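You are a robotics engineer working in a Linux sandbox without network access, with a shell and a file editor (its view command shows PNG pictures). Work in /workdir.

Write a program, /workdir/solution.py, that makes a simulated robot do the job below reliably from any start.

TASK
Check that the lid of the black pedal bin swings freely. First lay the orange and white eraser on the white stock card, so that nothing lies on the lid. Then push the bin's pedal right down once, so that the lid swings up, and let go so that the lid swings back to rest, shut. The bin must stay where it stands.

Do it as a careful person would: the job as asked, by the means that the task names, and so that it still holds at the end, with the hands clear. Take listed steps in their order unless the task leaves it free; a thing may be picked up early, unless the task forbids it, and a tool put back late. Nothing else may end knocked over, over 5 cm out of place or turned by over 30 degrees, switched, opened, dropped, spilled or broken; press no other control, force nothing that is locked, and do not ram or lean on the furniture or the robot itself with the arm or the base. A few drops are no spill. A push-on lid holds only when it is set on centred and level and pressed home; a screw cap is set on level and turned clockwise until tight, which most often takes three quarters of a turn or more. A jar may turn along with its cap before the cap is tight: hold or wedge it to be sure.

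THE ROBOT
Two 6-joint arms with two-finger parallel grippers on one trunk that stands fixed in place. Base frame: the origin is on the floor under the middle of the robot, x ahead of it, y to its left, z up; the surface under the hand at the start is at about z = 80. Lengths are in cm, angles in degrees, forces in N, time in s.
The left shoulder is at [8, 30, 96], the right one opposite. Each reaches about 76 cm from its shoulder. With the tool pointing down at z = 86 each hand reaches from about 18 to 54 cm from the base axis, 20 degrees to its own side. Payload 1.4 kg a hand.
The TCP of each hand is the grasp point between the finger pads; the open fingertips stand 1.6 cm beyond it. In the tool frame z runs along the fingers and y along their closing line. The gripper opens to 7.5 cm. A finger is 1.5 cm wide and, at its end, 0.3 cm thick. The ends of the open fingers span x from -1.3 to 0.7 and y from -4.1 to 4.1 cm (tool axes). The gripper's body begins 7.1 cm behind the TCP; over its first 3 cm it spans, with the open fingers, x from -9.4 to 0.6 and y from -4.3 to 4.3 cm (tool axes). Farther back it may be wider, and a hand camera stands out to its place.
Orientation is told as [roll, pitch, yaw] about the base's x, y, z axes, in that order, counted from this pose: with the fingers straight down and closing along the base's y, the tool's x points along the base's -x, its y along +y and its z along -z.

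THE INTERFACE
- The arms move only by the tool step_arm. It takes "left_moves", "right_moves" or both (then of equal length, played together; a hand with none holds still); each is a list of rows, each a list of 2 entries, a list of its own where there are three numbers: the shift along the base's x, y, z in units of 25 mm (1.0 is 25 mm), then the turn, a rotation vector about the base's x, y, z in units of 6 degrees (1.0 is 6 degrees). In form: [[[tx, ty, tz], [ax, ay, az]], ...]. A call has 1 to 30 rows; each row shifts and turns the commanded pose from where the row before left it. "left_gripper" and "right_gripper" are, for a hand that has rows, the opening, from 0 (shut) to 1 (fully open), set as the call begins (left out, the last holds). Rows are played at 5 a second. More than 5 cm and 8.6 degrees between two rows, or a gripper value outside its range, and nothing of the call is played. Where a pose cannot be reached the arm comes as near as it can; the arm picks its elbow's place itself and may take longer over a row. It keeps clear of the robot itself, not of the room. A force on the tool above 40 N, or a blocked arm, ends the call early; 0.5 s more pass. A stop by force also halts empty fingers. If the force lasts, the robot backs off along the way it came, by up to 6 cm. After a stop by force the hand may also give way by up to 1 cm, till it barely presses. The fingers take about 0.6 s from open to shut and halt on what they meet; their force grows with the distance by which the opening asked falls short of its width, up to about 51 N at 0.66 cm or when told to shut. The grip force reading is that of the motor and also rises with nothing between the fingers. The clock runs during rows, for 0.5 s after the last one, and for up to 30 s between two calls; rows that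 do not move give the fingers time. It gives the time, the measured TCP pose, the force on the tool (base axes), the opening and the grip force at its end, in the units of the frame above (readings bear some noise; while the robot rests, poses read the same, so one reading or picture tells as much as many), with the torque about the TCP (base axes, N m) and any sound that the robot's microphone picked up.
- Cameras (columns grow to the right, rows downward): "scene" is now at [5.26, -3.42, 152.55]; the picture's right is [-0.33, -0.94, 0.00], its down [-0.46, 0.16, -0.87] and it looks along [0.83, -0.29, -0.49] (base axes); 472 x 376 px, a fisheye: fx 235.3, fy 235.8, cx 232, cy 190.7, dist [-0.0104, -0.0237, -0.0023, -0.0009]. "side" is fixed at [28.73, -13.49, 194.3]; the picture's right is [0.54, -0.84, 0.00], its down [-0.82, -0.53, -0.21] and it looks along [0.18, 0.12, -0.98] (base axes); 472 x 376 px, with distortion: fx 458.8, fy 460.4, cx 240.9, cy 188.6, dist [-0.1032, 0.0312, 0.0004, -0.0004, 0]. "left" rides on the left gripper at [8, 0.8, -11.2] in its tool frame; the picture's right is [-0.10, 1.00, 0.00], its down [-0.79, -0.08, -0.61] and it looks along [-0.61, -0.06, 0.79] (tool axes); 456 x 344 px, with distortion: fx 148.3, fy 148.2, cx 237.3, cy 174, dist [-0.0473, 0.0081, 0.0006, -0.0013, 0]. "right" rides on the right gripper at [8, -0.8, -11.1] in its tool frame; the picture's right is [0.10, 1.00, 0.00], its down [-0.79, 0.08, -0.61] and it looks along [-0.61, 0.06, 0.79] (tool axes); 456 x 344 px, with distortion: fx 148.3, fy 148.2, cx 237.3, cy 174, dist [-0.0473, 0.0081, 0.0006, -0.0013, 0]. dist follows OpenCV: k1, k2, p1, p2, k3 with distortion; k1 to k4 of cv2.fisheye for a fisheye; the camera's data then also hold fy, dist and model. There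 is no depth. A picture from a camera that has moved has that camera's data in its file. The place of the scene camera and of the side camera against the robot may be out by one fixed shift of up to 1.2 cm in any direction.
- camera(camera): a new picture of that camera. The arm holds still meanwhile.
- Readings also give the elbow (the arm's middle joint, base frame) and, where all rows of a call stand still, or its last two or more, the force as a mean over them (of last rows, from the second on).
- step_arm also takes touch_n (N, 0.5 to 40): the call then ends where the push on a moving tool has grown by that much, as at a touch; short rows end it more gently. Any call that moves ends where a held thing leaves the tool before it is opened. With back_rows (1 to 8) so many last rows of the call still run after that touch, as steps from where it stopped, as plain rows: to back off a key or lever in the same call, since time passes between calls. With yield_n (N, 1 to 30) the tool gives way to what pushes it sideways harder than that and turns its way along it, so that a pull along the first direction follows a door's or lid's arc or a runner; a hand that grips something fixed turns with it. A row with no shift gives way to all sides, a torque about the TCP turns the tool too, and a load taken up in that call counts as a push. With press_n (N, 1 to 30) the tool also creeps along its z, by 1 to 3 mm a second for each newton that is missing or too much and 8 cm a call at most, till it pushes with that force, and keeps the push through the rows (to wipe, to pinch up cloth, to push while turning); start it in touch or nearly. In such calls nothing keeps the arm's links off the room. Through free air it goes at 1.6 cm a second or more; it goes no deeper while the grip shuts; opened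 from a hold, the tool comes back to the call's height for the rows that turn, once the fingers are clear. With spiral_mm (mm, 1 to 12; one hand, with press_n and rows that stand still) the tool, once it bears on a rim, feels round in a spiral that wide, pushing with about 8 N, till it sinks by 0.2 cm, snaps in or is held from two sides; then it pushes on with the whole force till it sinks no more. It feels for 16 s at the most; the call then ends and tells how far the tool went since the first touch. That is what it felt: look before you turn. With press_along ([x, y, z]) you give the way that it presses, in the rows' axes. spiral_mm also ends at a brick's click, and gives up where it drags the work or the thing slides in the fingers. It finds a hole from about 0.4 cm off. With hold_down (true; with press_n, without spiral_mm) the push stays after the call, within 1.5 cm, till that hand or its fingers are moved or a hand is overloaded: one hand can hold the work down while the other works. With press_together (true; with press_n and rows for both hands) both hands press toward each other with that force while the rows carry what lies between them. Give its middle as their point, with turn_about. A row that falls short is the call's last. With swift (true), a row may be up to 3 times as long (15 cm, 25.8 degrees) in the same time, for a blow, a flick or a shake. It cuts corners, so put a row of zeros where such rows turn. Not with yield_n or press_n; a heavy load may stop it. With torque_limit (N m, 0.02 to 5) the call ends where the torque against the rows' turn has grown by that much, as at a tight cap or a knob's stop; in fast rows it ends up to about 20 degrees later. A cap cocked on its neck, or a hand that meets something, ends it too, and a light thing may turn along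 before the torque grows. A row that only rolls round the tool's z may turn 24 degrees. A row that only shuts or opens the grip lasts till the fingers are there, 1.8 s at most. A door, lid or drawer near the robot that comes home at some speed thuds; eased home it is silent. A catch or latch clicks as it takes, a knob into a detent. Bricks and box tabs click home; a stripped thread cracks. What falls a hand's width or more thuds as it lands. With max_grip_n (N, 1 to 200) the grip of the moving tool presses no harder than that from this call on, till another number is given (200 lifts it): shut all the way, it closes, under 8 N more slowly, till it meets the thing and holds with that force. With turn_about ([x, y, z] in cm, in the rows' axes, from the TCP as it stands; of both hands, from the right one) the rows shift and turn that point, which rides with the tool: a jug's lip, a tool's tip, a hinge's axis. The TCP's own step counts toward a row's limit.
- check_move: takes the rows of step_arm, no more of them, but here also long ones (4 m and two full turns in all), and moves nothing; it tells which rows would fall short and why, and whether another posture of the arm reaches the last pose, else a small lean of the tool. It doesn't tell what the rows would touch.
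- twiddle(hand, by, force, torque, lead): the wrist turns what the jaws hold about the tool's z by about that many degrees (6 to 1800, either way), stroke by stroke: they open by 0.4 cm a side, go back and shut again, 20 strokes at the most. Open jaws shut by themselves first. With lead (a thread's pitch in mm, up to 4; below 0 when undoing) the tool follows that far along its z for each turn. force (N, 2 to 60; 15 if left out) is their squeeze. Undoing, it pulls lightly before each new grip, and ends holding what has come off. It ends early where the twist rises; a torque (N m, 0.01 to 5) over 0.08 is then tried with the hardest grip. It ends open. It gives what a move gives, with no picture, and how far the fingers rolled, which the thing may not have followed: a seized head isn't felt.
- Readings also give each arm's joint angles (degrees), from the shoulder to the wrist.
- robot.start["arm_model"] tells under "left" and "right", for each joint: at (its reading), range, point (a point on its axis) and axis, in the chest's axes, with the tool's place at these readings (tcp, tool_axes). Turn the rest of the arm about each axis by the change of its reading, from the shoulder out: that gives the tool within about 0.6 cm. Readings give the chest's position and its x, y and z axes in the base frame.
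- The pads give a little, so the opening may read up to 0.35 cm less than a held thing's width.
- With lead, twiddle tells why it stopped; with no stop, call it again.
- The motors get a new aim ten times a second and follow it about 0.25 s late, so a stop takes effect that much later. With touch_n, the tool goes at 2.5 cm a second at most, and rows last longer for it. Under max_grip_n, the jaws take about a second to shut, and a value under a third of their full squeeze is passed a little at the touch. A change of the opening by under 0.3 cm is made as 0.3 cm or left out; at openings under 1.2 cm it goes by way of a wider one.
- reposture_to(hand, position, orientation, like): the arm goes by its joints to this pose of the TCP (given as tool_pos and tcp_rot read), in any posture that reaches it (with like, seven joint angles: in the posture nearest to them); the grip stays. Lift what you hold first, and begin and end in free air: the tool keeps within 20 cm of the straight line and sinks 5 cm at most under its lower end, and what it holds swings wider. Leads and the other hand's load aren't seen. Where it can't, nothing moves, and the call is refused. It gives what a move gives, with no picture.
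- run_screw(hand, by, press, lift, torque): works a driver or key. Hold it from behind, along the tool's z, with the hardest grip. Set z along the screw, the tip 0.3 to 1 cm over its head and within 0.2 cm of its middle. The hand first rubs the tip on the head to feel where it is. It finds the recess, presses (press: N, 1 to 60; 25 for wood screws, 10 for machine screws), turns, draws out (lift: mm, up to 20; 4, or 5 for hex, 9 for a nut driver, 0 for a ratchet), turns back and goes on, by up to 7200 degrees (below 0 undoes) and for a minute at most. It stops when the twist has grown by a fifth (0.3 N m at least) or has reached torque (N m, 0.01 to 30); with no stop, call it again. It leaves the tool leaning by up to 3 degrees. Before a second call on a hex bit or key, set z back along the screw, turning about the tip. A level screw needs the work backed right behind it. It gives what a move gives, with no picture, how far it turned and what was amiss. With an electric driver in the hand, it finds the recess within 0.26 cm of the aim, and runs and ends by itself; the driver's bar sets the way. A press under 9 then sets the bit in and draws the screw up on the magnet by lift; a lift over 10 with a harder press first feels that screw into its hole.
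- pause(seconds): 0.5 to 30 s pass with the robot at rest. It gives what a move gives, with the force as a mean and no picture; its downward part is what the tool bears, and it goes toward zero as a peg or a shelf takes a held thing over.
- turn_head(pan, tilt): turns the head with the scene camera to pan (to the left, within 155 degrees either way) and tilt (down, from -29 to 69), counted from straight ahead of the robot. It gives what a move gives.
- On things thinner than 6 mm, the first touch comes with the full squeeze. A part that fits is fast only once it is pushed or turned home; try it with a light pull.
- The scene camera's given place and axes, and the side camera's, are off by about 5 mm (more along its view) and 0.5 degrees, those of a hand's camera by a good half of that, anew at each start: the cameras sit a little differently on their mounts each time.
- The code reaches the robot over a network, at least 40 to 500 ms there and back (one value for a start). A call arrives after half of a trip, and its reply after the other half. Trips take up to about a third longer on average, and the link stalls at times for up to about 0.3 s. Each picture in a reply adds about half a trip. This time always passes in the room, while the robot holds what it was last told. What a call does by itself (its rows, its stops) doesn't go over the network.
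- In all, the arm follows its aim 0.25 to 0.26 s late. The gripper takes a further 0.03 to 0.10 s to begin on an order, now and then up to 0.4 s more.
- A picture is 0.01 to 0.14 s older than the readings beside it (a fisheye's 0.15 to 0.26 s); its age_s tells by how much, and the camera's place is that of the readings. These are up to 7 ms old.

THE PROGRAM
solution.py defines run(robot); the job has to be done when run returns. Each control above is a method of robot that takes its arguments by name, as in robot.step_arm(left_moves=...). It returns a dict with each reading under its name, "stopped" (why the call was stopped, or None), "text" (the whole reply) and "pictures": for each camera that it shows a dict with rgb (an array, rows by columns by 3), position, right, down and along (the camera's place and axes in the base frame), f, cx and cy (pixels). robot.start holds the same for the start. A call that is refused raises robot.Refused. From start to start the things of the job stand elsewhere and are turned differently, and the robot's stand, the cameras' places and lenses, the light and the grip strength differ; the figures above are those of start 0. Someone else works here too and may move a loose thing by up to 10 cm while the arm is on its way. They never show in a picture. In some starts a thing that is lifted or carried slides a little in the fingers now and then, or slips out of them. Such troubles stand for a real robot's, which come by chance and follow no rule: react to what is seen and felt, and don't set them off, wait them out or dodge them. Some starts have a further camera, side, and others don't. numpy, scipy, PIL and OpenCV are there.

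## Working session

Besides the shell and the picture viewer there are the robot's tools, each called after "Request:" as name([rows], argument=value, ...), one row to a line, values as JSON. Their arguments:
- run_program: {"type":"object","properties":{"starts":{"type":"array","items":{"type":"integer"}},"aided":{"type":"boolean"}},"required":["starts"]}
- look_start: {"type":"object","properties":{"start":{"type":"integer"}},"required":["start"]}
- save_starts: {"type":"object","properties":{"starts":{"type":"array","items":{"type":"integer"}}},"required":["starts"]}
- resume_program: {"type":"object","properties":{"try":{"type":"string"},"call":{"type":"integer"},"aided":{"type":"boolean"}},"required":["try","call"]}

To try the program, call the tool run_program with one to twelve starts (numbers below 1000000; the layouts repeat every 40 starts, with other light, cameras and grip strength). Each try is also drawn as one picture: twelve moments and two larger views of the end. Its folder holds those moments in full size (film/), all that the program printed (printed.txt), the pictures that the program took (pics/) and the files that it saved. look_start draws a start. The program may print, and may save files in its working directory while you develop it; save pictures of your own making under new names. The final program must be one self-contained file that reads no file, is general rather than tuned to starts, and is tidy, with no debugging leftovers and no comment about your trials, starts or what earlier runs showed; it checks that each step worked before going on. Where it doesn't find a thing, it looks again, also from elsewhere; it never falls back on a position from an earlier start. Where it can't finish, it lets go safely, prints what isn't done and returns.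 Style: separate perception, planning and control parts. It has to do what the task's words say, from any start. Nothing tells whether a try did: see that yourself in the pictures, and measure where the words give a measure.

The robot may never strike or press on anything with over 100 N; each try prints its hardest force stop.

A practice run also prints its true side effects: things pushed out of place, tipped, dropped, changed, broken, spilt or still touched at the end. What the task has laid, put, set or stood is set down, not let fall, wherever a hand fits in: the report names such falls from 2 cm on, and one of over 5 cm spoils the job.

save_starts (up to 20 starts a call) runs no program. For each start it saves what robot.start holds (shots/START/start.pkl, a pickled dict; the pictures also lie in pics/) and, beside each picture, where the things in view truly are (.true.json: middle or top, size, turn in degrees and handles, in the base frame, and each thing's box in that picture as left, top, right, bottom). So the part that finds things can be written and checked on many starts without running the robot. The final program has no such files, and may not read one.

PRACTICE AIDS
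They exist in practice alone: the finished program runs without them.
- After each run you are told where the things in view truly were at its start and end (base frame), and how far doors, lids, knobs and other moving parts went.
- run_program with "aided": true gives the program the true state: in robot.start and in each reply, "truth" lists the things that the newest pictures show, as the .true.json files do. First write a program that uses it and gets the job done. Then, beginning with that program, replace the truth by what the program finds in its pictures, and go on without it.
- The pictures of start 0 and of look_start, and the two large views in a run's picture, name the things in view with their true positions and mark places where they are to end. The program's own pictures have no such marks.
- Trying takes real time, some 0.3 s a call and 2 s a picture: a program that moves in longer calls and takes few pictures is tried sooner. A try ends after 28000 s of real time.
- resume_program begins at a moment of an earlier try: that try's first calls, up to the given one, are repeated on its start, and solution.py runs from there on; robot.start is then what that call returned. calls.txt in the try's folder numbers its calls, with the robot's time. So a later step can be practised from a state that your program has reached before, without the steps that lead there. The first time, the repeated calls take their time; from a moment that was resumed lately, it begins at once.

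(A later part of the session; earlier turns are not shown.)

```bash
cd /workdir && sed -n 1,480p solution.py
```

```text
"""Lay the eraser on the stock card, then work the pedal bin's lid once by its pedal.

Parts: models of the things, perception, planning, control, and the job itself.
Lengths are in cm, angles in degrees and forces in N, all in the robot's base frame.
"""
import heapq
from copy import copy
from dataclasses import dataclass, replace
from itertools import islice, product

import cv2
import numpy as np
from scipy import ndimage
from scipy.spatial import ConvexHull
from scipy.spatial.transform import Rotation

# ======================================================================================
# Models of the things
# ======================================================================================

UP = np.array([0.0, 0.0, 1.0])
TABLE_Z = 80.0
CARD_SIZE = np.array([12.7, 7.6])
ERASER_SIZE = np.array([6.2, 2.2, 1.2])
SLEEVE_LENGTH = 3.95

# The end of a finger in the tool's frame, with y counted from its pad.
FINGER = np.array([(-0.45, 0.03, 1.6), (0.5, 0.03, 1.6), (0.5, 0.31, 1.6),
                   (-2.6, 0.03, -1.0), (0.5, 0.03, -1.0), (0.5, 0.83, -1.0)])

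# The bin's own frame: origin under its middle, x out through the pedal.
# Beyond its crown the smooth lid is too steep for the eraser to stay on it.
BIN_RADIUS = 11.0
LID_PROFILE = np.array([(0.0, 38.95), (5.0, 38.6), (8.5, 37.55), (9.6, 36.9), (10.4, 36.1), (11.0, 35.1)])
CROWN_RADIUS = 4.5
RIM_BOTTOM = 32.9
BODY_PROFILE = [(10.4, 1.0), (10.8, 33.0)]
FOOT_PROFILE = [(10.9, 0.0), (10.9, 1.3)]
HINGE = np.array([-11.0, 0.0, 34.9])
LID_TAB = np.array([(10.5, -3.3, 34.75), (13.15, 3.3, 35.35)])
PEDAL = np.array([(11.3, -4.3, 3.4), (15.9, 4.3, 4.4)])
PEDAL_TRAVEL = 2.3
PRESS_RADIUS = 14.4


def unit(v):
    return v / np.linalg.norm(v, axis=-1, keepdims=True)


def wrap(angle, period=360.0):
    return (angle + period / 2) % period - period / 2


def turn_by(rotvec):
    return Rotation.from_rotvec(rotvec, degrees=True).as_matrix()


def turn_between(start, end):
    return Rotation.from_matrix(end @ start.T).as_rotvec(degrees=True)


def level(heading):
    return np.array([np.cos(np.radians(heading)), np.sin(np.radians(heading)), 0.0])


def heading_of(v):
    return float(np.degrees(np.arctan2(v[1], v[0])))


def joined(groups):
    """Joins groups of arrays, such as the centres and radii of balls, part by part."""
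    return tuple(np.concatenate(parts) for parts in zip(*groups))


def box_corners(low, high):
    return np.array(list(product(*zip(low, high))), float)


@dataclass(frozen=True)
class Pose:
    """A frame: its origin p and its axes as the columns of R."""
    p: np.ndarray
    R: np.ndarray

    def to_base(self, points):
        return np.asarray(points, float) @ self.R.T + self.p

    def to_local(self, points):
        return (np.asarray(points, float) - self.p) @ self.R

    def shifted(self, shift):
        return Pose(self.p + shift, self.R)

    def carried(self, old, new):
        """This frame, riding along with another that goes from old to new."""
        return Pose(new.to_base(old.to_local(self.p)), new.R @ old.R.T @ self.R)

    def toward(self, other, part):
        return Pose(self.p + part * (other.p - self.p),
                    turn_by(part * turn_between(self.R, other.R)) @ self.R)

    @property
    def yaw(self):
        return heading_of(self.R[:, 0])


def upright(point, yaw):
    return Pose(np.array(point, float), turn_by(yaw * UP))


def tilt_to(normal):
    return Rotation.align_vectors([normal], [UP])[0].as_matrix()


def lid_height(bin_, point):
    radius = np.hypot(*(point - bin_.p)[:2])
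    return bin_.p[2] + float(np.interp(radius, *LID_PROFILE.T))


def pedal_spot(bin_):
    return bin_.to_base([PRESS_RADIUS, 0, PEDAL[1, 2]])


def eraser_on_table(point, yaw):
    return upright([point[0], point[1], TABLE_Z + ERASER_SIZE[2] / 2], yaw)


def eraser_on_lid(bin_, point, yaw):
    slope = [lid_height(bin_, point - step) - lid_height(bin_, point + step) for step in np.eye(3)[:2]]
    normal = unit(np.array([*slope, 2.0]))
    centre = np.array([point[0], point[1], lid_height(bin_, point) + ERASER_SIZE[2] / 2])
    return Pose(centre, tilt_to(normal) @ turn_by(yaw * UP))


def is_on_lid(eraser):
    return eraser.p[2] > TABLE_Z + LID_PROFILE[-1, 1] / 2


def is_over_card(point, card):
    return bool((np.abs(card.to_local(point)) < [*CARD_SIZE / 2, 3.0]).all())


def margin_on_card(eraser, card):
    """How far inside the card's edges the eraser's outermost corner lies."""
    corners = card.to_local(eraser.to_base(box_corners(-ERASER_SIZE / 2, ERASER_SIZE / 2)))
    return float((CARD_SIZE / 2 - np.abs(corners[:, :2])).min())


@dataclass(frozen=True)
class Scene:
    """Where the things are. The eraser's x axis points to its orange end."""
    bin: Pose
    card: Pose
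    eraser: Pose

    def with_bin(self, bin_):
        """The same scene with the bin, and an eraser on its lid, put elsewhere."""
        return Scene(bin_, self.card, self.eraser.carried(self.bin, bin_) if is_on_lid(self.eraser) else self.eraser)


@dataclass(frozen=True)
class Hold:
    """How the eraser sits in a hand.

    It is level when the fingers have that lean, with its middle so far ahead of the pads, and its yaw is so much
    more than their heading.
    """
    side: str
    lean: float
    ahead: float
    yaw: float

    @property
    def endwise(self):
        return abs(wrap(self.yaw, 180)) > 45


class Setback(Exception):
    """A step didn't work out."""


# ======================================================================================
# Perception
# ======================================================================================

WIDEST_RAY = 1.15
EDGE_WEIGHT = 0.5
SEARCH_REACH = 50
SEARCH_DRAWS = 4000


class View:
    """One picture with its camera.

    Its layers tell how dark, white and orange each pixel is, and how large a clear step is there.
    """

    def __init__(self, picture, arm_balls):
        left, _, right = np.linalg.svd(np.array([picture[axis] for axis in ("right", "down", "along")]).T)
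        self.pose = Pose(np.array(picture["position"], float), left @ right)
        self.focal = np.array([picture["f"], picture.get("fy", picture["f"])])
        self.centre = np.array([picture["cx"], picture["cy"]])
        self.fisheye = picture.get("model") == "fisheye"
        self.dist = np.zeros(5)
        self.dist[:len(picture.get("dist", []))] = picture.get("dist", [])
        rgb = cv2.GaussianBlur(np.asarray(picture["rgb"], np.float32), (0, 0), 0.6)
        red, green, blue = rgb.transpose(2, 0, 1)
        grey, white = rgb.mean(axis=2), rgb.min(axis=2)
        self.orange = np.clip(np.minimum((red - green) / 0.42, (green - blue) / 0.35), 0, None)
        self.purity = self.orange / (red + 15)
        self.is_orange = (self.orange > 25) & (self.purity > 0.5)
        self.layers = {"dark": (-grey, (cv2.GaussianBlur(grey, (0, 0), 5) + 12) / 3),
                       "white": (white, (cv2.GaussianBlur(white, (0, 0), 5) + 40) / 6),
                       "orange": (self.orange, np.full_like(grey, 70))}
        self.open = self.uncovered(*arm_balls)

    def placed(self, pose):
        view = copy(self)
        view.pose = pose
        return view

    def shifted(self, shift):
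        return self.placed(self.pose.shifted(shift))

    def with_arms(self):
        """The same view, not leaving out the parts where the arms show."""
        view = copy(self)
        view.open = np.ones_like(self.open)
        return view

    def scale_at(self, point):
        """Pixels to the cm."""
        return self.focal[0] / np.linalg.norm(point - self.pose.p)

    def uncovered(self, centres, radii, step=4):
        """1 where no part of an arm shows, else 0."""
        rows, columns = self.orange.shape
        grid = np.stack(np.meshgrid(np.arange(0, columns, step), np.arange(0, rows, step)), axis=-1)
        offsets = centres - self.pose.p
        distances = np.linalg.norm(offsets, axis=1)
        apart = distances > radii + 1.5
        edge = np.sqrt(distances[apart] ** 2 - radii[apart] ** 2)
        covered = (self.rays(grid + (step - 1) / 2) @ offsets[apart].T > edge).any(axis=-1)
        return np.kron(~covered, np.ones((step, step), np.float32))[:rows, :columns]

    def bend(self, angle):
        """How far from the picture's middle, in focal lengths, a ray at this angle to the axis shows."""
        k = self.dist
        if self.fisheye:
            return angle * np.polyval([*k[3::-1], 1], angle ** 2)
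        return np.tan(angle) * np.polyval([k[4], k[1], k[0], 1], np.tan(angle) ** 2)

    def project(self, points):
        local = self.pose.to_local(points)
        aside = np.hypot(local[..., 0], local[..., 1]) + 1e-9
        angle = np.minimum(np.arctan2(aside, local[..., 2]), WIDEST_RAY)
        return self.centre + self.focal * local[..., :2] * (self.bend(angle) / aside)[..., None]

    def rays(self, pixels):
        flat = (np.asarray(pixels, float) - self.centre) / self.focal
        aside = np.linalg.norm(flat, axis=-1, keepdims=True) + 1e-9
        angles = np.linspace(0, WIDEST_RAY, 400)
        angle = np.interp(aside, self.bend(angles), angles)
        return np.concatenate([flat / aside * np.sin(angle), np.cos(angle)], axis=-1) @ self.pose.R.T

    def at_height(self, pixels, z):
        rays = self.rays(pixels)
        return self.pose.p + rays * (z - self.pose.p[2]) / np.minimum(rays[..., 2:], -0.02)

    @staticmethod
    def sample(layer, pixels):
        return ndimage.map_coordinates(layer, [pixels[..., 1], pixels[..., 0]], order=1, mode="nearest")

    def shows(self, pixels):
        inside = ((pixels > 2) & (pixels < np.array(self.orange.shape[::-1]) - 3)).all(axis=-1)
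        within_lens = np.linalg.norm((pixels - self.centre) / self.focal, axis=-1) < self.bend(WIDEST_RAY) - 0.03
        return inside & within_lens & (self.sample(self.open, pixels) > 0.5)


class Solid:
    """A convex shape that stands out in one layer of a picture, but for any faces left out."""

    def __init__(self, corners, layer, samples, left_out=None):
        hull = ConvexHull(corners)
        self.layer, self.samples, self.planes = layer, samples, hull.equations
        self.triangles, self.neighbours = hull.points[hull.simplices], hull.neighbors.copy()
        sides = np.diff(self.triangles, axis=1)
        clockwise = (np.cross(sides[:, 0], sides[:, 1]) * self.planes[:, :3]).sum(1) < 0
        self.triangles[clockwise] = self.triangles[clockwise, ::-1]
        self.neighbours[clockwise] = self.neighbours[clockwise, ::-1]
        self.counted = ~left_out(self.planes[:, :3]) if left_out else np.ones(len(self.planes), bool)

    def outline(self, eye):
        """Points spread evenly round the shape as seen from the eye, and the outline's way at each."""
        facing = (self.planes[:, :3] @ eye + self.planes[:, 3] > 0) & self.counted
        face, corner = np.nonzero(facing[:, None] & ~facing[self.neighbours])
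        if not len(face):
            return np.zeros((0, 3)), np.zeros((0, 3))
        starts, ends = self.triangles[face, (corner + 1) % 3], self.triangles[face, (corner + 2) % 3]
        lengths = np.linalg.norm(unit(ends - eye) - unit(starts - eye), axis=1) + 1e-9
        passed = np.cumsum(lengths)
        marks = (np.arange(self.samples) + 0.5) / self.samples * passed[-1]
        edge = np.searchsorted(passed, marks)
        way = (ends - starts)[edge]
        return ends[edge] - way * ((passed[edge] - marks) / lengths[edge])[:, None], unit(way)

    def hides(self, eye, points, reach=1.0):
        """Which of the lines from the eye to the points, drawn out by reach, meet the shape."""
        height = self.planes[:, :3] @ eye + self.planes[:, 3]
        approach = (eye - points) @ self.planes[:, :3].T
        crossing = height / np.where(approach == 0, 1e-9, approach)
        enters = np.where(approach >= 0, crossing, 0).max(axis=1, initial=0)
        return enters < np.where(approach < 0, crossing, reach).min(axis=1, initial=reach)


@dataclass(frozen=True)
class Outline:
    """Points on a thing's outline in its own frame, the way along it, and the layer that shows each."""
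    points: np.ndarray
    ways: np.ndarray
    layers: np.ndarray

    @staticmethod
    def of(solids, pose, view, behind=None):
        """Solids of one layer merge where they overlap; behind is a bin that may hide the thing."""
        eye, parts = pose.to_local(view.pose.p), []
        for solid in solids:
            points, ways = solid.outline(eye)
            keep = np.ones(len(points), bool)
            for other in solids:
                if other is not solid and other.layer == solid.layer:
                    keep &= ~other.hides(eye, points, reach=1e3)
            for other in BIN if behind else ():
                keep &= ~other.hides(behind.to_local(view.pose.p), behind.to_local(pose.to_base(points) + 0.25 * UP))
            parts.append((points[keep], ways[keep], np.full(keep.sum(), solid.layer)))
        return Outline(*joined(parts))

    def in_picture(self, view, pose, shifts=np.zeros(3)):
        """The points' pixels and outward normals, with the thing at the pose, shifted in many ways at once."""
        points = pose.to_base(self.points) + shifts[..., None, :]
        pixels = view.project(points)
        along = unit(view.project(points + 0.05 * self.ways @ pose.R.T) - pixels + 1e-12)
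        return pixels, along[..., ::-1] * [-1, 1]

    def steps(self, view, pixels, normals, width):
        """How much more each point's layer shows just inside than just outside, in clear steps."""
        steps = np.zeros(pixels.shape[:-1])
        for name in set(self.layers):
            mine = self.layers == name
            values, clear_step = view.layers[name]
            here, out = pixels[..., mine, :], width * normals[..., mine, :]
            step = view.sample(values, here - out) - view.sample(values, here + out)
            steps[..., mine] = step / view.sample(clear_step, here)
        return steps

    def edges(self, view, pixels, normals, offsets):
        """How strong an edge along the outline lies at each offset from each point.

        The glossy bin may be lighter than what is behind it, and its gleams have soft borders:
        for it, sharpness counts more than the step's sign.
        """
        probes = pixels + offsets[..., None] * normals
        strength = self.steps(view, probes, normals, 1.0)
        if (self.layers == "dark").all():
            along = 2 * normals[..., ::-1] * [1, -1]
            fine = (strength + sum(self.steps(view, probes + s * along, normals, 1.0) for s in (-1, 1))) / 3
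            sharp = np.abs(fine) - 0.3 * np.abs(self.steps(view, probes, normals, 4.0)) - 0.02
            strength = sharp * np.where(fine > 0, 4.0, 2.0)
        return np.clip(strength, 0, None) * view.shows(probes)

    def nearest_edges(self, view, pixels, normals, reach):
        """How far out along each normal the picture's edge lies, and how far that is to be trusted."""
        shares = np.linspace(-1, 1, 61)[:, None]
        offsets, each = shares * reach, np.arange(len(pixels))
        strength = self.edges(view, pixels, normals, offsets)
        best = (np.sqrt(np.minimum(strength, 1.5)) * (1 - 0.4 * shares ** 2)).argmax(axis=0)
        crest = np.clip(strength - 0.6 * strength[best, each], 0, None) * (np.abs(offsets - offsets[best, each]) < 2)
        trust = np.clip(strength[best, each] / 0.4 - 0.25, 0, 1) * view.shows(pixels)
        return (crest * offsets).sum(0) / (crest.sum(0) + 1e-9), trust

    def likelihood(self, view, pixels, normals, reach):
        """For each whole offset up to reach, how like the thing's border it is: an edge, plain on its inside."""
        strength = self.edges(view, pixels, normals, np.arange(-reach - 12, reach + 1.0)[:, None])
        edge = strength / (strength + 0.3)
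        inside = sum(edge[first:first + 2 * reach + 1] for first in range(8)) / 8
        return (ndimage.maximum_filter1d(edge, 3, axis=0)[12:] + edge[12:]) / 2 - 0.6 * inside

    def contrast(self, view, pose, width, shifts=np.zeros(3)):
        """From 0 to 1: how well the picture bears out the outline. Parts not in view count a little."""
        pixels, normals = self.in_picture(view, pose, shifts)
        steps = np.clip(self.steps(view, pixels, normals, width), -0.5, 1)
        shown = view.shows(pixels)
        return (steps * shown).sum(-1) / (shown.sum(-1) + 0.15 * (~shown).sum(-1) + 1e-9)


class Fit:
    """Moves a thing till its outline lies on edges of the picture.

    slack holds how far it may be off along and about the anchor's axes; a change counts in these units.
    """

    def __init__(self, view, solids, pose, slack, anchor=None, behind=None):
        self.view, self.solids, self.pose, self.behind = view, solids, pose, behind
        self.slack, self.anchor = np.array(slack, float), anchor or upright(pose.p, 0)

    def moved(self, change):
        shift, turn = (change * self.slack).reshape(2, 3)
        return self.pose.carried(self.anchor, Pose(self.anchor.to_base(shift), self.anchor.R @ turn_by(turn)))

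    def linearised(self, change):
        """The outline, its pixels and normals, and how far each part of a change takes them along these."""
        outline = Outline.of(self.solids, self.moved(change), self.view, self.behind)
        pixels, normals = outline.in_picture(self.view, self.moved(change))
        nudged = np.array([outline.in_picture(self.view, self.moved(change + 0.01 * axis))[0] for axis in np.eye(6)])
        return outline, pixels, normals, ((nudged - pixels) * normals).sum(2).T / 0.01

    def settled(self, change, shares):
        """Follows the nearest edges, which are sought ever closer by."""
        for share in shares:
            outline, pixels, normals, slopes = self.linearised(change)
            reach = np.clip(share * np.linalg.norm(slopes, axis=1), 2.0, 36.0)
            misses, trust = outline.nearest_edges(self.view, pixels, normals, reach)
            step = np.zeros(6)
            for tolerance in (1.0, 0.6, 0.4, 0.4):
                weights = EDGE_WEIGHT * trust / (1 + ((misses - slopes @ step) / (tolerance * reach)) ** 2) ** 2
                weighted = slopes.T * weights / (1 + (0.2 * reach) ** 2)
                step = np.linalg.solve(weighted @ slopes + np.eye(6), weighted @ misses - change)
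            change = change + step
        return change

    def near(self):
        return self.moved(self.settled(np.zeros(6), (1.0, 0.7, 0.45, 0.3, 0.15, 0.08)))

    def merits(self, likelihoods, shown, changes):
        return likelihoods @ shown / (shown.sum() + 0.3 * (~shown).sum() + 1e-9) - 0.006 * (changes ** 2).sum(-1)

    def merit(self, change):
        outline, pixels, normals, _ = self.linearised(change)
        return self.merits(outline.likelihood(self.view, pixels, normals, 0)[0], self.view.shows(pixels), change)

    def guesses(self, count):
        """Changes that each lay four points on edges drawn by lot; the best of them that differ."""
        outline, pixels, normals, slopes = self.linearised(np.zeros(6))
        table, shown = outline.likelihood(self.view, pixels, normals, SEARCH_REACH), self.view.shows(pixels)
        offsets = np.arange(-SEARCH_REACH, SEARCH_REACH + 1.0)
        odds = np.clip(table, 0, None) ** 2 * (table >= ndimage.maximum_filter1d(table, 5, axis=0)) * shown
        odds *= np.exp(-0.5 * (offsets[:, None] / (1.5 * np.linalg.norm(slopes, axis=1) + 1)) ** 2)
        if not odds.any():
            return []
        lots = np.random.default_rng(0).choice(odds.size, (SEARCH_DRAWS, 4), p=odds.ravel() / odds.sum())
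        rows, points = np.unravel_index(lots, odds.shape)
        drawn = slopes[points].transpose(0, 2, 1)
        changes = (drawn @ np.linalg.solve(slopes[points] @ drawn + 2 * np.eye(4), offsets[rows, None]))[..., 0]
        moves = changes @ slopes.T
        rows = np.clip(np.rint(moves).astype(int) + SEARCH_REACH, 0, 2 * SEARCH_REACH)
        scores = self.merits(ndimage.gaussian_filter1d(table, 1, axis=0)[rows, np.arange(len(pixels))], shown, changes)
        return changes[peaks(scores + 1, moves[:, shown] / np.sqrt(shown.sum()), count, 3.0)]

    def anywhere(self):
        """The best of many fits within the slack, and its merit."""
        changes = [self.settled(guess, (0.4, 0.25, 0.15, 0.08, 0.08)) for guess in [np.zeros(6), *self.guesses(8)]]
        change = max(changes, key=self.merit)
        return self.moved(change), self.merit(change)


def support(view, solids, pose, behind=None):
    return float(Outline.of(solids, pose, view, behind).contrast(view, pose, 1.6))


def grid(*axes):
    return np.array(list(product(*axes)), float)


def peaks(scores, places, count, apart):
    """The indices of the best scores whose places lie apart."""
    scores, found = scores.copy(), []
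    while len(found) < count and scores.max() > 0:
        found.append(int(scores.argmax()))
        scores[np.linalg.norm(places - places[found[-1]], axis=1) < apart] = 0
    return found
```

```bash
cd /workdir && sed -n 480,960p solution.py
```

```text
    return found


def turned(profile):
    return np.array([radius * level(angle) + z * UP for radius, z in profile for angle in range(0, 360, 9)])


def eraser_part(start, end):
    half = ERASER_SIZE / 2
    return box_corners([start, -half[1], -half[2]], [end, half[1], half[2]])


TAB = Solid(box_corners(*LID_TAB), "dark", 12)
LID = [Solid(turned(LID_PROFILE), "dark", 80), TAB]
PEDAL_PLATE = Solid(box_corners(*PEDAL), "dark", 30)
BIN = [Solid(turned([*LID_PROFILE, (BIN_RADIUS, RIM_BOTTOM)]), "dark", 140), TAB, PEDAL_PLATE,
       Solid(turned(BODY_PROFILE), "dark", 160), Solid(turned(FOOT_PROFILE), "dark", 60)]
CARD = [Solid(box_corners([*-CARD_SIZE / 2, -0.05], [*CARD_SIZE / 2, 0.05]), "white", 48)]
SLEEVE_START = ERASER_SIZE[0] / 2 - SLEEVE_LENGTH
SLEEVE_MIDDLE = np.array([SLEEVE_START + SLEEVE_LENGTH / 2, 0.0, 0.0])
ERASER = [Solid(eraser_part(SLEEVE_START, ERASER_SIZE[0] / 2), "orange", 32, lambda n: np.abs(n[:, 0]) > 0.5),
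          Solid(eraser_part(-ERASER_SIZE[0] / 2, SLEEVE_START), "white", 20, lambda n: n[:, 0] > 0.5)]
WORK_AREA = np.array([(24.0, -48.0), (78.0, 48.0)])
WIDE_SLACK, NARROW_SLACK = (1.5, 1.5, 1.5, 3, 3, 2), (0.5, 0.5, 0.6, 1, 1.5, 1)


def in_work_area(points):
    return ((points[..., :2] > WORK_AREA[0]) & (points[..., :2] < WORK_AREA[1])).all(axis=-1)


def best_of(view, solids, poses, needed):
    score, pose = max(((support(view, solids, pose), pose) for pose in poses), key=lambda s: s[0], default=(0, None))
    return pose if score > needed else None


def mount_error(view, tool, gap):
    """How far a hand's camera sits from its given place, in its own axes, as the open fingers show it."""
    fingers = [Solid((FINGER + [0, gap / 2, 0]) * [1, side, 1], "dark", 30) for side in (-1, 1)]
    seen, merit = Fit(view.with_arms(), fingers, tool, (0.3, 0.25, 0.3, 0.01, 0.01, 0.01), tool).anywhere()
    return (tool.p - seen.p) @ view.pose.R if merit > 0.4 else np.zeros(3)


def find_bin(view):
    """The bin anywhere on the table, in a picture from above; its height takes up the camera's error."""
    shifts, places, scores = grid(np.arange(-6, 6, 1.5), np.arange(-6, 6, 1.5), [0]), [], []
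    for middle in grid(np.arange(44, 70, 12), np.arange(-36, 37, 12), [TABLE_Z]):
        bin_ = upright(middle, 180)
        scores.append(Outline.of(BIN, bin_, view).contrast(view, bin_, 4.0, shifts))
        places.append(middle + shifts)
    places, fits = np.vstack(places), []
    for index in peaks(np.concatenate(scores), places, 3, 4.0):
        bin_ = Fit(view, BIN, upright(places[index], 180), (2, 2, 1.2, 0.01, 0.01, 0.01)).near()
        turns = [upright(bin_.p, yaw) for yaw in sorted(range(120, 241, 10), key=lambda yaw: abs(yaw - 180))]
        bin_ = max(turns, key=lambda pose: support(view, BIN, pose) - 0.0004 * abs(wrap(pose.yaw - 180)))
        fits.append(Fit(view, BIN, bin_, (1, 1, 1, 0.01, 0.01, 2)).near())
    return best_of(view, BIN, fits, 0.4)


def refine_bin(view, bin_, spot, seen_before=False):
    """The bin as a hand's camera sees it, or None. The slack holds at the spot, along the line of sight first.

    A wrist may sag so much that the spot lies far above or below its expected place. Unless the picture bears out
    the last look, the search therefore starts at several heights.
    """
    anchor = upright(spot, heading_of(spot - view.pose.p))
    fits = [Fit(view, BIN, bin_, NARROW_SLACK, anchor).anywhere()] if seen_before else []
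    for rise in () if fits and fits[0][1] > 0.24 else (0.0, -3.0, 3.0):
        start = bin_.carried(anchor, Pose(spot + rise * UP, anchor.R @ turn_by([0, -1.2 * rise, 0])))
        fit, merit = Fit(view, BIN, start, WIDE_SLACK, anchor.shifted(rise * UP)).anywhere()
        fits.append((fit, merit - 0.007 * abs(rise) - 0.06 * seen_before))
    bin_, merit = max(fits, key=lambda option: option[1])
    return bin_ if merit > 0.18 else None


def find_card(view, bin_, around, spread, slack):
    """The card on the table, within spread of a pose; slack is how far off the table's height and slope may be."""
    steps = np.arange(-spread, spread + 0.1, 1.3)
    places = grid(steps, steps, [0]) + [*around.p[:2], TABLE_Z]
    places = places[in_work_area(places) & view.shows(view.project(places))
                    & ~BIN[3].hides(bin_.to_local(view.pose.p), bin_.to_local(places))]
    if not len(places):
        return None
    turns = [upright([*around.p[:2], TABLE_Z], yaw) for yaw in range(0, 180, 12)]
    width = 1.0 + (0.6 + 0.6 * slack[0]) * view.scale_at(around.p)
    scores = np.array([Outline.of(CARD, card, view).contrast(view, card, width, places - card.p) for card in turns])
    starts = [Pose(places[index], turns[scores[:, index].argmax()].R)
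              for index in peaks(scores.max(axis=0), places, 6, 2.5)]
    fits = [Fit(view, CARD, card, (1.5, 1.5, *slack, slack[1], 8)).anywhere()[0] for card in [around, *starts]]
    return best_of(view, CARD, fits, 0.45)


def find_card_anywhere(view, bin_, slack):
    return find_card(view, bin_, upright([*WORK_AREA.mean(axis=0), TABLE_Z], 0), 48, slack)


def orange_spots(view):
    """The middle and the area of each orange patch."""
    labels, _ = ndimage.label(view.is_orange & (view.open > 0))
    for label, area in enumerate(np.bincount(labels.ravel())[1:], 1):
        if area >= 6:
            yield np.array(ndimage.center_of_mass(view.orange, labels, label))[::-1], area


def orange_on_lid(view, bin_):
    """A point for each orange pixel on the lid, and the area that such a pixel stands for."""
    top = bin_.to_base(LID_PROFILE[0, 1] * UP)
    points = view.at_height(np.argwhere(view.is_orange)[:, ::-1], top[2] + 1.0)
    return points[np.linalg.norm(points - top, axis=1) < CROWN_RADIUS + 4], view.scale_at(top) ** -2


def find_eraser(view, scene, slack):
    """The eraser on the lid or on the table, or None.

    On the card only its sleeve shows; there the scene's eraser, if it is near, tells which end is which.
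    """
    def on_lid(point, yaw):
        return eraser_on_lid(scene.bin, point, yaw)

    def solids(eraser):
        return ERASER[:1] if scene.card and is_over_card(eraser.p, scene.card) else ERASER

    def merit(eraser):
        near = scene.eraser and np.linalg.norm(eraser.p - scene.eraser.p) < 7
        like = 0.3 - 0.005 * min(abs(wrap(eraser.yaw - scene.eraser.yaw)), 80) if near else 0
        return support(view, solids(eraser), eraser, scene.bin) + like

    fits = []
    for pixel, area in orange_spots(view):
        point, seat = view.at_height(pixel, lid_height(scene.bin, scene.bin.p) + 0.5), on_lid
        for _ in range(3):
            point = view.at_height(pixel, lid_height(scene.bin, point) + 0.8)
        if np.linalg.norm((point - scene.bin.p)[:2]) > BIN_RADIUS or view.pose.p[2] < point[2] + 5:
            point, seat = view.at_height(pixel, TABLE_Z + 0.8), eraser_on_table
        if not in_work_area(point) or not 1.5 < area / view.scale_at(point) ** 2 < 40:
            continue
        turns = [seat(point - SLEEVE_MIDDLE[0] * level(yaw), yaw) for yaw in range(0, 360, 15)]
        scores = np.array([merit(eraser) for eraser in turns])
        for eraser in (turns[i] for i in peaks(scores, np.array([eraser.R[:, 0] for eraser in turns]), 3, 0.7)):
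            eraser = Fit(view, solids(eraser), eraser, (0.8, 0.8, *slack, slack[1], 10), behind=scene.bin).near()
            fits.append(on_lid(eraser.p, eraser.yaw) if seat is on_lid else eraser)
    fits = [eraser for eraser in fits if sleeve_showing(view, eraser, scene.bin)[0] > 0.45]
    eraser = max(fits, key=merit, default=None)
    return eraser if eraser and merit(eraser) > 0.55 else None


def find_eraser_by_card(view, scene, slack):
    """The eraser on or beside the card, which shows better than it does how high the table is; or None."""
    card = np.linalg.norm(scene.card.p - scene.eraser.p) < 9 and find_card(view, scene.bin, scene.card, 4, slack)
    if not card:
        return None
    flat = upright([*card.p[:2], TABLE_Z], card.yaw)
    eraser = find_eraser(view.placed(view.pose.carried(card, flat)), replace(scene, card=flat), (0.1, 0.1))
    return eraser and eraser.carried(flat, card)


def find_held_eraser(view, pads, hold):
    """The hold as the hand's camera shows it, else as given. pads is where the hold has the eraser level."""
    def hold_of(eraser):
        nose = eraser.R @ level(hold.yaw)
        ahead, _, up = nose @ pads.R
        return replace(hold, lean=hold.lean + heading_of([ahead, -up]), ahead=(eraser.p - pads.p) @ nose)

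    def merit(eraser):
        seen = hold_of(eraser)
        return support(view, ERASER, eraser) - 0.0015 * abs(seen.lean - hold.lean) - 0.02 * abs(seen.ahead - hold.ahead)

    shifts, options = grid(np.arange(-3.6, 3.7, 0.3), [0], (-1.0, -0.65, -0.3, 0.05)), []
    for droop in range(-132, 73, 8):
        axes = pads.R @ turn_by([0, droop, 0])
        eraser = Pose(pads.p, axes @ turn_by(hold.yaw * UP))
        scores = Outline.of(ERASER, eraser, view).contrast(view, eraser, 3.0, shifts @ axes.T)
        eraser = eraser.shifted(axes @ shifts[scores.argmax()])
        options.append(Fit(view, ERASER, eraser, (0.4, 0.3, 0.25, 0.5, 5, 0.5), eraser).near())
    options = [eraser for eraser in options if np.greater(sleeve_showing(view, eraser), (0.45, 80)).all()]
    eraser = max(options, key=merit, default=None)
    return hold_of(eraser) if eraser and support(view, ERASER, eraser) > 0.55 else hold


def sleeve_showing(view, eraser, bin_=None, blur=0):
    """How orange the picture is where the sleeve should show, and over how many pixels that is."""
    sight = unit(eraser.to_local(view.pose.p) - SLEEVE_MIDDLE)
    along = np.linspace(-1.4, 1.4, 5)
    top = grid(along, (-0.6, 0, 0.6), [np.sign(sight[2]) * 0.6])
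    side = grid(along, [np.sign(sight[1]) * 1.1], (-0.2, 0.2))
    points = eraser.to_base(np.vstack([top, side]) + SLEEVE_MIDDLE)
    faces = SLEEVE_LENGTH * ERASER_SIZE[1:] * np.abs(sight[:0:-1]) * view.scale_at(eraser.p) ** 2
    pixels = view.project(points)
    areas = np.repeat(faces / [len(top), len(side)], [len(top), len(side)]) * view.shows(pixels)
    if bin_:
        areas *= ~BIN[0].hides(bin_.to_local(view.pose.p), bin_.to_local(points))
    purity = ndimage.maximum_filter(view.purity, 2 * blur + 1)
    return float(view.sample(purity, pixels) @ areas / (areas.sum() + 1e-9)), float(areas.sum())


def lid_angle(view, bin_):
    """How far the lid stands open."""
    hinge, eye = bin_.to_base(HINGE), bin_.to_local(view.pose.p)

    def merit(angle):
        lid = bin_.carried(Pose(hinge, np.eye(3)), Pose(hinge, turn_by(-angle * bin_.R[:, 1])))
        outline = Outline.of(LID, lid, view)
        free = ~BIN[3].hides(eye, bin_.to_local(lid.to_base(outline.points)), reach=1e3)
        outline = Outline(outline.points[free], outline.ways[free], outline.layers[free])
        return outline.contrast(view, lid, 2.0) * free.sum() / (free.sum() + 8)

    return max(range(0, 95, 3), key=merit)


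def clutter(view, point):
    """From 0 up: how much the picture shows other than bare table round a point."""
    pixels = view.project(grid(np.arange(-5, 5.1), np.arange(-5, 5.1), [0]) + [*point[:2], TABLE_Z])
    shades, clear_steps = (view.sample(layer, pixels) for layer in view.layers["dark"])
    return float(2 * np.abs(shades - np.median(shades)).mean() / clear_steps.mean() + 1 - view.shows(pixels).mean())


def has_moved(before, after):
    """Whether the eraser lies elsewhere against the bin in one scene than in the other."""
    if before is None or before.eraser is None or after.eraser is None:
        return True
    eraser = before.with_bin(after.bin).eraser
    return np.linalg.norm(eraser.p - after.eraser.p) > 1.2 or abs(wrap(eraser.yaw - after.eraser.yaw)) > 15


class Eyes:
    """Takes pictures and finds the things in them.

    The head finds them on the table. A hand's camera then finds them as that arm reckons places,
    which takes out the centimetres by which the arm's readings are off.
    """
    HEAD_AIMS = ((-5, 45), (15, 52), (-25, 52), (0, 30))
    HEAD_SLACK, HAND_SLACK = (0.05, 0.05), (1.0, 2.5)

    def __init__(self, robot, hands):
        self.robot, self.hands = robot, hands
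        self.mount_errors = {side: mount_error(View(robot.start["pictures"][side], hand.balls()), hand.pose, hand.gap)
                             for side, hand in hands.items()}
        self.fixed_cameras = ["side"] if "side" in robot.start["pictures"] else []
        self.head_aim = None
        self.head_place = np.array(robot.start["pictures"]["scene"]["position"], float)
        self.head_error = 0.0
        self.overview = None
        self.surveyed = None
        self.seen_twice = False

    def view(self, camera):
        balls = joined([hand.balls() for hand in self.hands.values()])
        view = View(self.robot.camera(camera=camera)["pictures"][camera], balls)
        return view.shifted(view.pose.R @ self.mount_errors.get(camera, np.zeros(3)))

    def head_view(self, head_aim=None):
        head_aim = head_aim or self.head_aim
        if head_aim != self.head_aim:
            self.robot.turn_head(pan=head_aim[0], tilt=head_aim[1])
            self.robot.pause(seconds=0.5)
            self.head_aim = head_aim
        return self.view("scene").shifted(self.head_error * UP)

    def overviews(self):
        """Views of the whole table, each with the bin, and with the camera's height set right by the bin."""
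        for camera in (self.HEAD_AIMS[0], *self.fixed_cameras, *self.HEAD_AIMS[1:]):
            fixed = camera in self.fixed_cameras
            view = self.view(camera) if fixed else self.head_view(camera)
            bin_ = find_bin(view)
            if bin_:
                error = TABLE_Z - bin_.p[2]
                self.head_error += 0.0 if fixed else error
                yield view.shifted(error * UP), bin_.shifted(error * UP)

    def survey(self, expected=None):
        """The scene from above, from more angles where something is missing. What doesn't show is None in it."""
        card = eraser = found_bin = None
        for view, bin_ in self.overviews():
            card = find_card_anywhere(view, bin_, self.HEAD_SLACK) or card
            seen = find_eraser(view, Scene(bin_, card, expected), self.HEAD_SLACK)
            if seen or eraser is None:
                self.overview, found_bin, eraser = view, bin_, seen
            if card and eraser:
                break
        if found_bin is None:
            raise Setback("the bin isn't to be seen")
        before, self.surveyed = self.surveyed, Scene(found_bin, card, eraser)
        self.seen_twice = not has_moved(before, self.surveyed)
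        return self.surveyed

    def look_around(self, hand, scene):
        """Seeks what is missing from the scene on the table, with a hand's camera."""
        view = self.view(hand.side)
        scene = replace(scene, card=scene.card or find_card_anywhere(view, scene.bin, self.HAND_SLACK))
        return replace(scene, eraser=scene.eraser or find_eraser(view, scene, self.HAND_SLACK))

    def look_at_lid(self, hand, scene):
        """From where the hand's camera has the whole lid in view."""
        bin_ = refine_bin(self.view(hand.side), scene.bin, scene.eraser.p)
        if bin_ is None:
            raise Setback("the hand's camera doesn't make out the lid")
        return scene.with_bin(bin_)

    def orange_from_above(self):
        views = [self.head_view(), *map(self.view, self.fixed_cameras)]
        return [orange_on_lid(view, self.surveyed.bin) for view in views]

    def check_unmoved(self, orange_before):
        """The arm may hide the eraser's place on the lid, but no orange may show anywhere else on it."""
        for (before, _), (now, pixel_area) in zip(orange_before, self.orange_from_above()):
            apart = np.linalg.norm(now[:, None] - before, axis=2).min(axis=1, initial=np.inf)
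            if len(before) and (apart > 0.8).sum() * pixel_area > 0.5:
                raise Setback("the eraser isn't where it was")

    def look_at_eraser(self, hand, scene):
        """From close by. On the lid it shows only from the side, so there the lid tells most of its place."""
        view = self.view(hand.side)
        if is_on_lid(scene.eraser):
            scene = scene.with_bin(refine_bin(view, scene.bin, scene.eraser.p, seen_before=True) or scene.bin)
        elif seen := find_eraser_by_card(view, scene, self.HAND_SLACK) or find_eraser(view, scene, self.HAND_SLACK):
            return replace(scene, eraser=seen)
        purity, area = sleeve_showing(view, scene.eraser, scene.bin, blur=3)
        if area > 80 and purity < 0.35 and not self.seen_twice:
            raise Setback("the eraser isn't where it was")
        if area > 80 and purity > 0.35:
            sight = upright(scene.eraser.p, heading_of(scene.eraser.p - view.pose.p))
            fit = Fit(view, ERASER, scene.eraser, (0.2, 0.5, 0.2, 0.5, 0.5, 2), sight, scene.bin)
            return replace(scene, eraser=fit.near())
        return scene

    def look_at_card(self, hand, scene, hold):
        """The scene with the card as the hand's camera shows it, and how the eraser sits in that hand."""
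        view = self.view(hand.side)
        card = (find_card(view, scene.bin, scene.card, 13, self.HAND_SLACK)
                or find_card(self.head_view(), scene.bin, scene.card, 13, self.HEAD_SLACK))
        if not hold.endwise:
            pads = Pose(hand.pose.to_base(PADS), hand.pose.R @ aim(0, hold.lean).T)
            hold = find_held_eraser(view.with_arms(), pads, hold)
        return replace(scene, card=card or scene.card), hold

    def look_at_pedal(self, hand, bin_, seen_before):
        return refine_bin(self.view(hand.side), bin_, pedal_spot(bin_), seen_before)

    def lid_angle(self):
        return lid_angle(self.head_view(self.HEAD_AIMS[0]), self.surveyed.bin)

    def clutter_at(self, point):
        return clutter(self.overview, point)


# ======================================================================================
# Planning
# ======================================================================================

TOOL_DOWN = np.diag([-1.0, 1.0, -1.0])
FULL_GAP = 7.5
FINGERTIP = np.array([0.5, 0.0, 1.6])
SHUT_TIP = np.array([0.1, 0.0, 1.6])
PADS = np.array([0.0, 0.0, 0.6])
BEST_LEAN = 36
HOVER_HEIGHT, READY_HEIGHT = 7.0, 2.2
LOOKOUT_RANGE, PEEK_HEIGHT = 25.0, 30.0
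FINGER_ROOM, AIM_ERROR = 1.4, 0.6
LANDING_SKID = 0.35
SWEEP_COST, SWEEP_END = 2.0, 3.9
REST_REACH, REST_TURN, REST_Z = 27.0, 18.0, 100.0
REACH_RESERVE = 0.8
JOINT_RESERVE = 4.0
TRAVEL_MARGINS = (5.0, 3.0, 1.0)
ARM_SPACING = 3.0
ROBOT_STAND, STAND_SPACING = np.array([(-50.0, -60.0, 0.0), (16.0, 60.0, 80.0)]), 7.2

# The fingers' skew to the eraser's length, and how far their tips reach beyond its middle.
GRASP_STYLES = [*product(range(-45, 46, 9), (0.8, 0.2, -0.4, -1.1, -1.7)), (90, 1.0), (90, 0.4)]


def aim(heading, lean, roll=0.0):
    """Tool axes that lean from straight down toward a heading, then roll about the fingers."""
    return turn_by(heading * UP) @ turn_by([0, -lean, 0]) @ TOOL_DOWN @ turn_by(roll * UP)


def chain(start, end, count):
    return np.linspace(np.asarray(start, float), np.asarray(end, float), count)


class ArmModel:
    """Closed-form kinematics of one arm, and its shape as a set of balls."""

    def __init__(self, start, side):
        model = start["arm_model"][side]
        joints = [i for i, (low, high) in enumerate(model["range"]) if high > low]
        points = np.array(model["point"])[joints] + start["chest position"]
        axes = np.array(model["axis"])[joints]
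        tool = Pose(np.array(model["tcp"]) + start["chest position"], np.array(model["tool_axes"]).T)
        self.side = side
        self.limits = np.array(model["range"])[joints]
        self.base = np.array([*points[0, :2], points[1, 2]])
        self.shoulder_offset = np.linalg.norm(points[1] - self.base)
        self.upper, self.fore = np.linalg.norm(np.diff(points[1:4], axis=0), axis=1)
        bend = np.arccos(unit(points[2] - points[1]) @ unit(points[3] - points[2]))
        self.straight_elbow = model["at"][joints[2]] - np.degrees(bend)
        wrist = points[4] + axes[4] * ((points[5] - points[4]) @ axes[4])
        self.wrist_in_tool = tool.to_local(wrist)
        self.wrist_link = np.linalg.norm(wrist - points[3])
        self.camera_in_tool = tool.to_local(start["pictures"][side]["position"])
        outward = np.sign(self.base[1]) * REST_TURN
        self.rest = Pose(self.base * [1, 1, 0] + REST_REACH * level(outward) + REST_Z * UP, aim(outward, 20))

    def posture(self, pose, reserve=1.0):
        """The arm's joints at a tool pose, or None where it doesn't reach it with a reserve."""
        wrist = pose.to_base(self.wrist_in_tool)
        out = unit((wrist - self.base) * [1, 1, 0])
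        across = np.cross(UP, out)
        fingers = pose.R[:, 2]
        link = unit(fingers - across * (fingers @ across))
        swing_axis = np.cross(link, across)
        shoulder = self.base + self.shoulder_offset * out
        knuckle = wrist - self.wrist_link * link
        span = np.linalg.norm(knuckle - shoulder)
        spare = self.upper + self.fore - span
        if spare < reserve * REACH_RESERVE or span < 12.0:
            return None
        inner = np.arccos(min(1.0, (self.upper ** 2 + span ** 2 - self.fore ** 2) / (2 * self.upper * span)))
        first = np.arctan2((knuckle - shoulder) @ out, (knuckle - shoulder)[2]) - inner
        elbow = shoulder + self.upper * (np.sin(first) * out + np.cos(first) * UP)
        second = np.arctan2((knuckle - elbow) @ out, (knuckle - elbow)[2])
        bend = wrap(np.degrees(second - first)) + self.straight_elbow
        pitch = wrap(np.degrees(np.arctan2(link @ out, link[2]) - first) - bend)
        swing = 90 + np.degrees(np.arcsin(fingers @ across))
        roll = np.degrees(np.arctan2(swing_axis @ pose.R[:, 1], -swing_axis @ pose.R[:, 0]))
        angles = np.array([heading_of(out), np.degrees(first), bend, pitch, swing, roll])
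        room = np.minimum(angles - self.limits[:, 0], self.limits[:, 1] - angles).min()
        if room < reserve * JOINT_RESERVE:
            return None
        tube = np.radians(self.straight_elbow) + second
        tube_start = knuckle - 0.97 * self.fore * (np.sin(tube) * out + np.cos(tube) * UP)
        return Posture(pose, angles, spare, room, shoulder, elbow, tube_start, knuckle, wrist, swing_axis)

    def within_reach(self, pose):
        """The pose, drawn in toward the shoulder as far as the arm needs."""
        inward = unit(self.base - pose.to_base(self.wrist_in_tool))
        nearer = (pose.shifted(pull * inward) for pull in np.arange(0, 3, 0.2))
        return next((other for other in nearer if self.posture(other, reserve=0.25)), pose)

    def camera_balls(self, pose):
        x, y, z = self.camera_in_tool
        centres = np.vstack([[x + 0.7, y, z - 1.0], chain([0, y, z - 1.1], [x - 1, y, z - 1.1], 5)])
        return pose.to_base(centres), np.array([1.65] + [0.8] * 5)

    @staticmethod
    def gripper_balls(pose, gap):
        """The gripper without the ends of its fingers."""
        half = gap / 2
        fingers = [(x, s * (half + y), z, r) for s in (-1, 1) for x, y, z, r in (
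            (-0.4, 0.8, -3.5, 1.0), (-0.7, 1.3, -6.0, 1.3), (-3.0, 0.8, -3.5, 1.0),
            (-4.4, 1.3, -6.0, 1.3), (-8.3, 1.3, -6.5, 1.2))]
        plate = [(x, y, -8.0, 1.3) for x in (-0.6, -4.4, -8.2) for y in (-3.2, 0, 3.2)]
        motors = [(-4.4, 0, z, 3.3) for z in (-11, -14, -17)] + [(-8.0, 0, -10.5, 2.0)]
        balls = np.array(fingers + plate + motors)
        return pose.to_base(balls[:, :3]), balls[:, 3]

    @staticmethod
    def finger_balls(pose, gap):
        """The ends of the fingers."""
        balls = np.array([(x, s * (gap / 2 + y), z, r) for s in (-1, 1) for x, y, z, r in (
            (0.0, 0.3, 1.1, 0.6), (-0.2, 0.5, 0.0, 0.8), (-0.3, 0.7, -1.6, 1.0))])
        return pose.to_base(balls[:, :3]), balls[:, 3]

    @staticmethod
    def link_balls(posture):
        motor = [posture.wrist + along * posture.swing_axis for along in (4.5, 7.5)]
        centres = np.vstack([motor, [posture.knuckle], chain(posture.tube_start, posture.knuckle, 8),
                             chain(posture.shoulder, posture.elbow, 5)])
        return centres, np.array([3.8] * 2 + [4.3] + [3.7] * 8 + [4.5] * 5)

    def balls(self, posture, gap):
        return joined([self.camera_balls(posture.pose), self.gripper_balls(posture.pose, gap),
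                       self.link_balls(posture)])


@dataclass(frozen=True)
class Posture:
    pose: Pose
    angles: np.ndarray
    spare_reach: float
    spare_angle: float
    shoulder: np.ndarray
```

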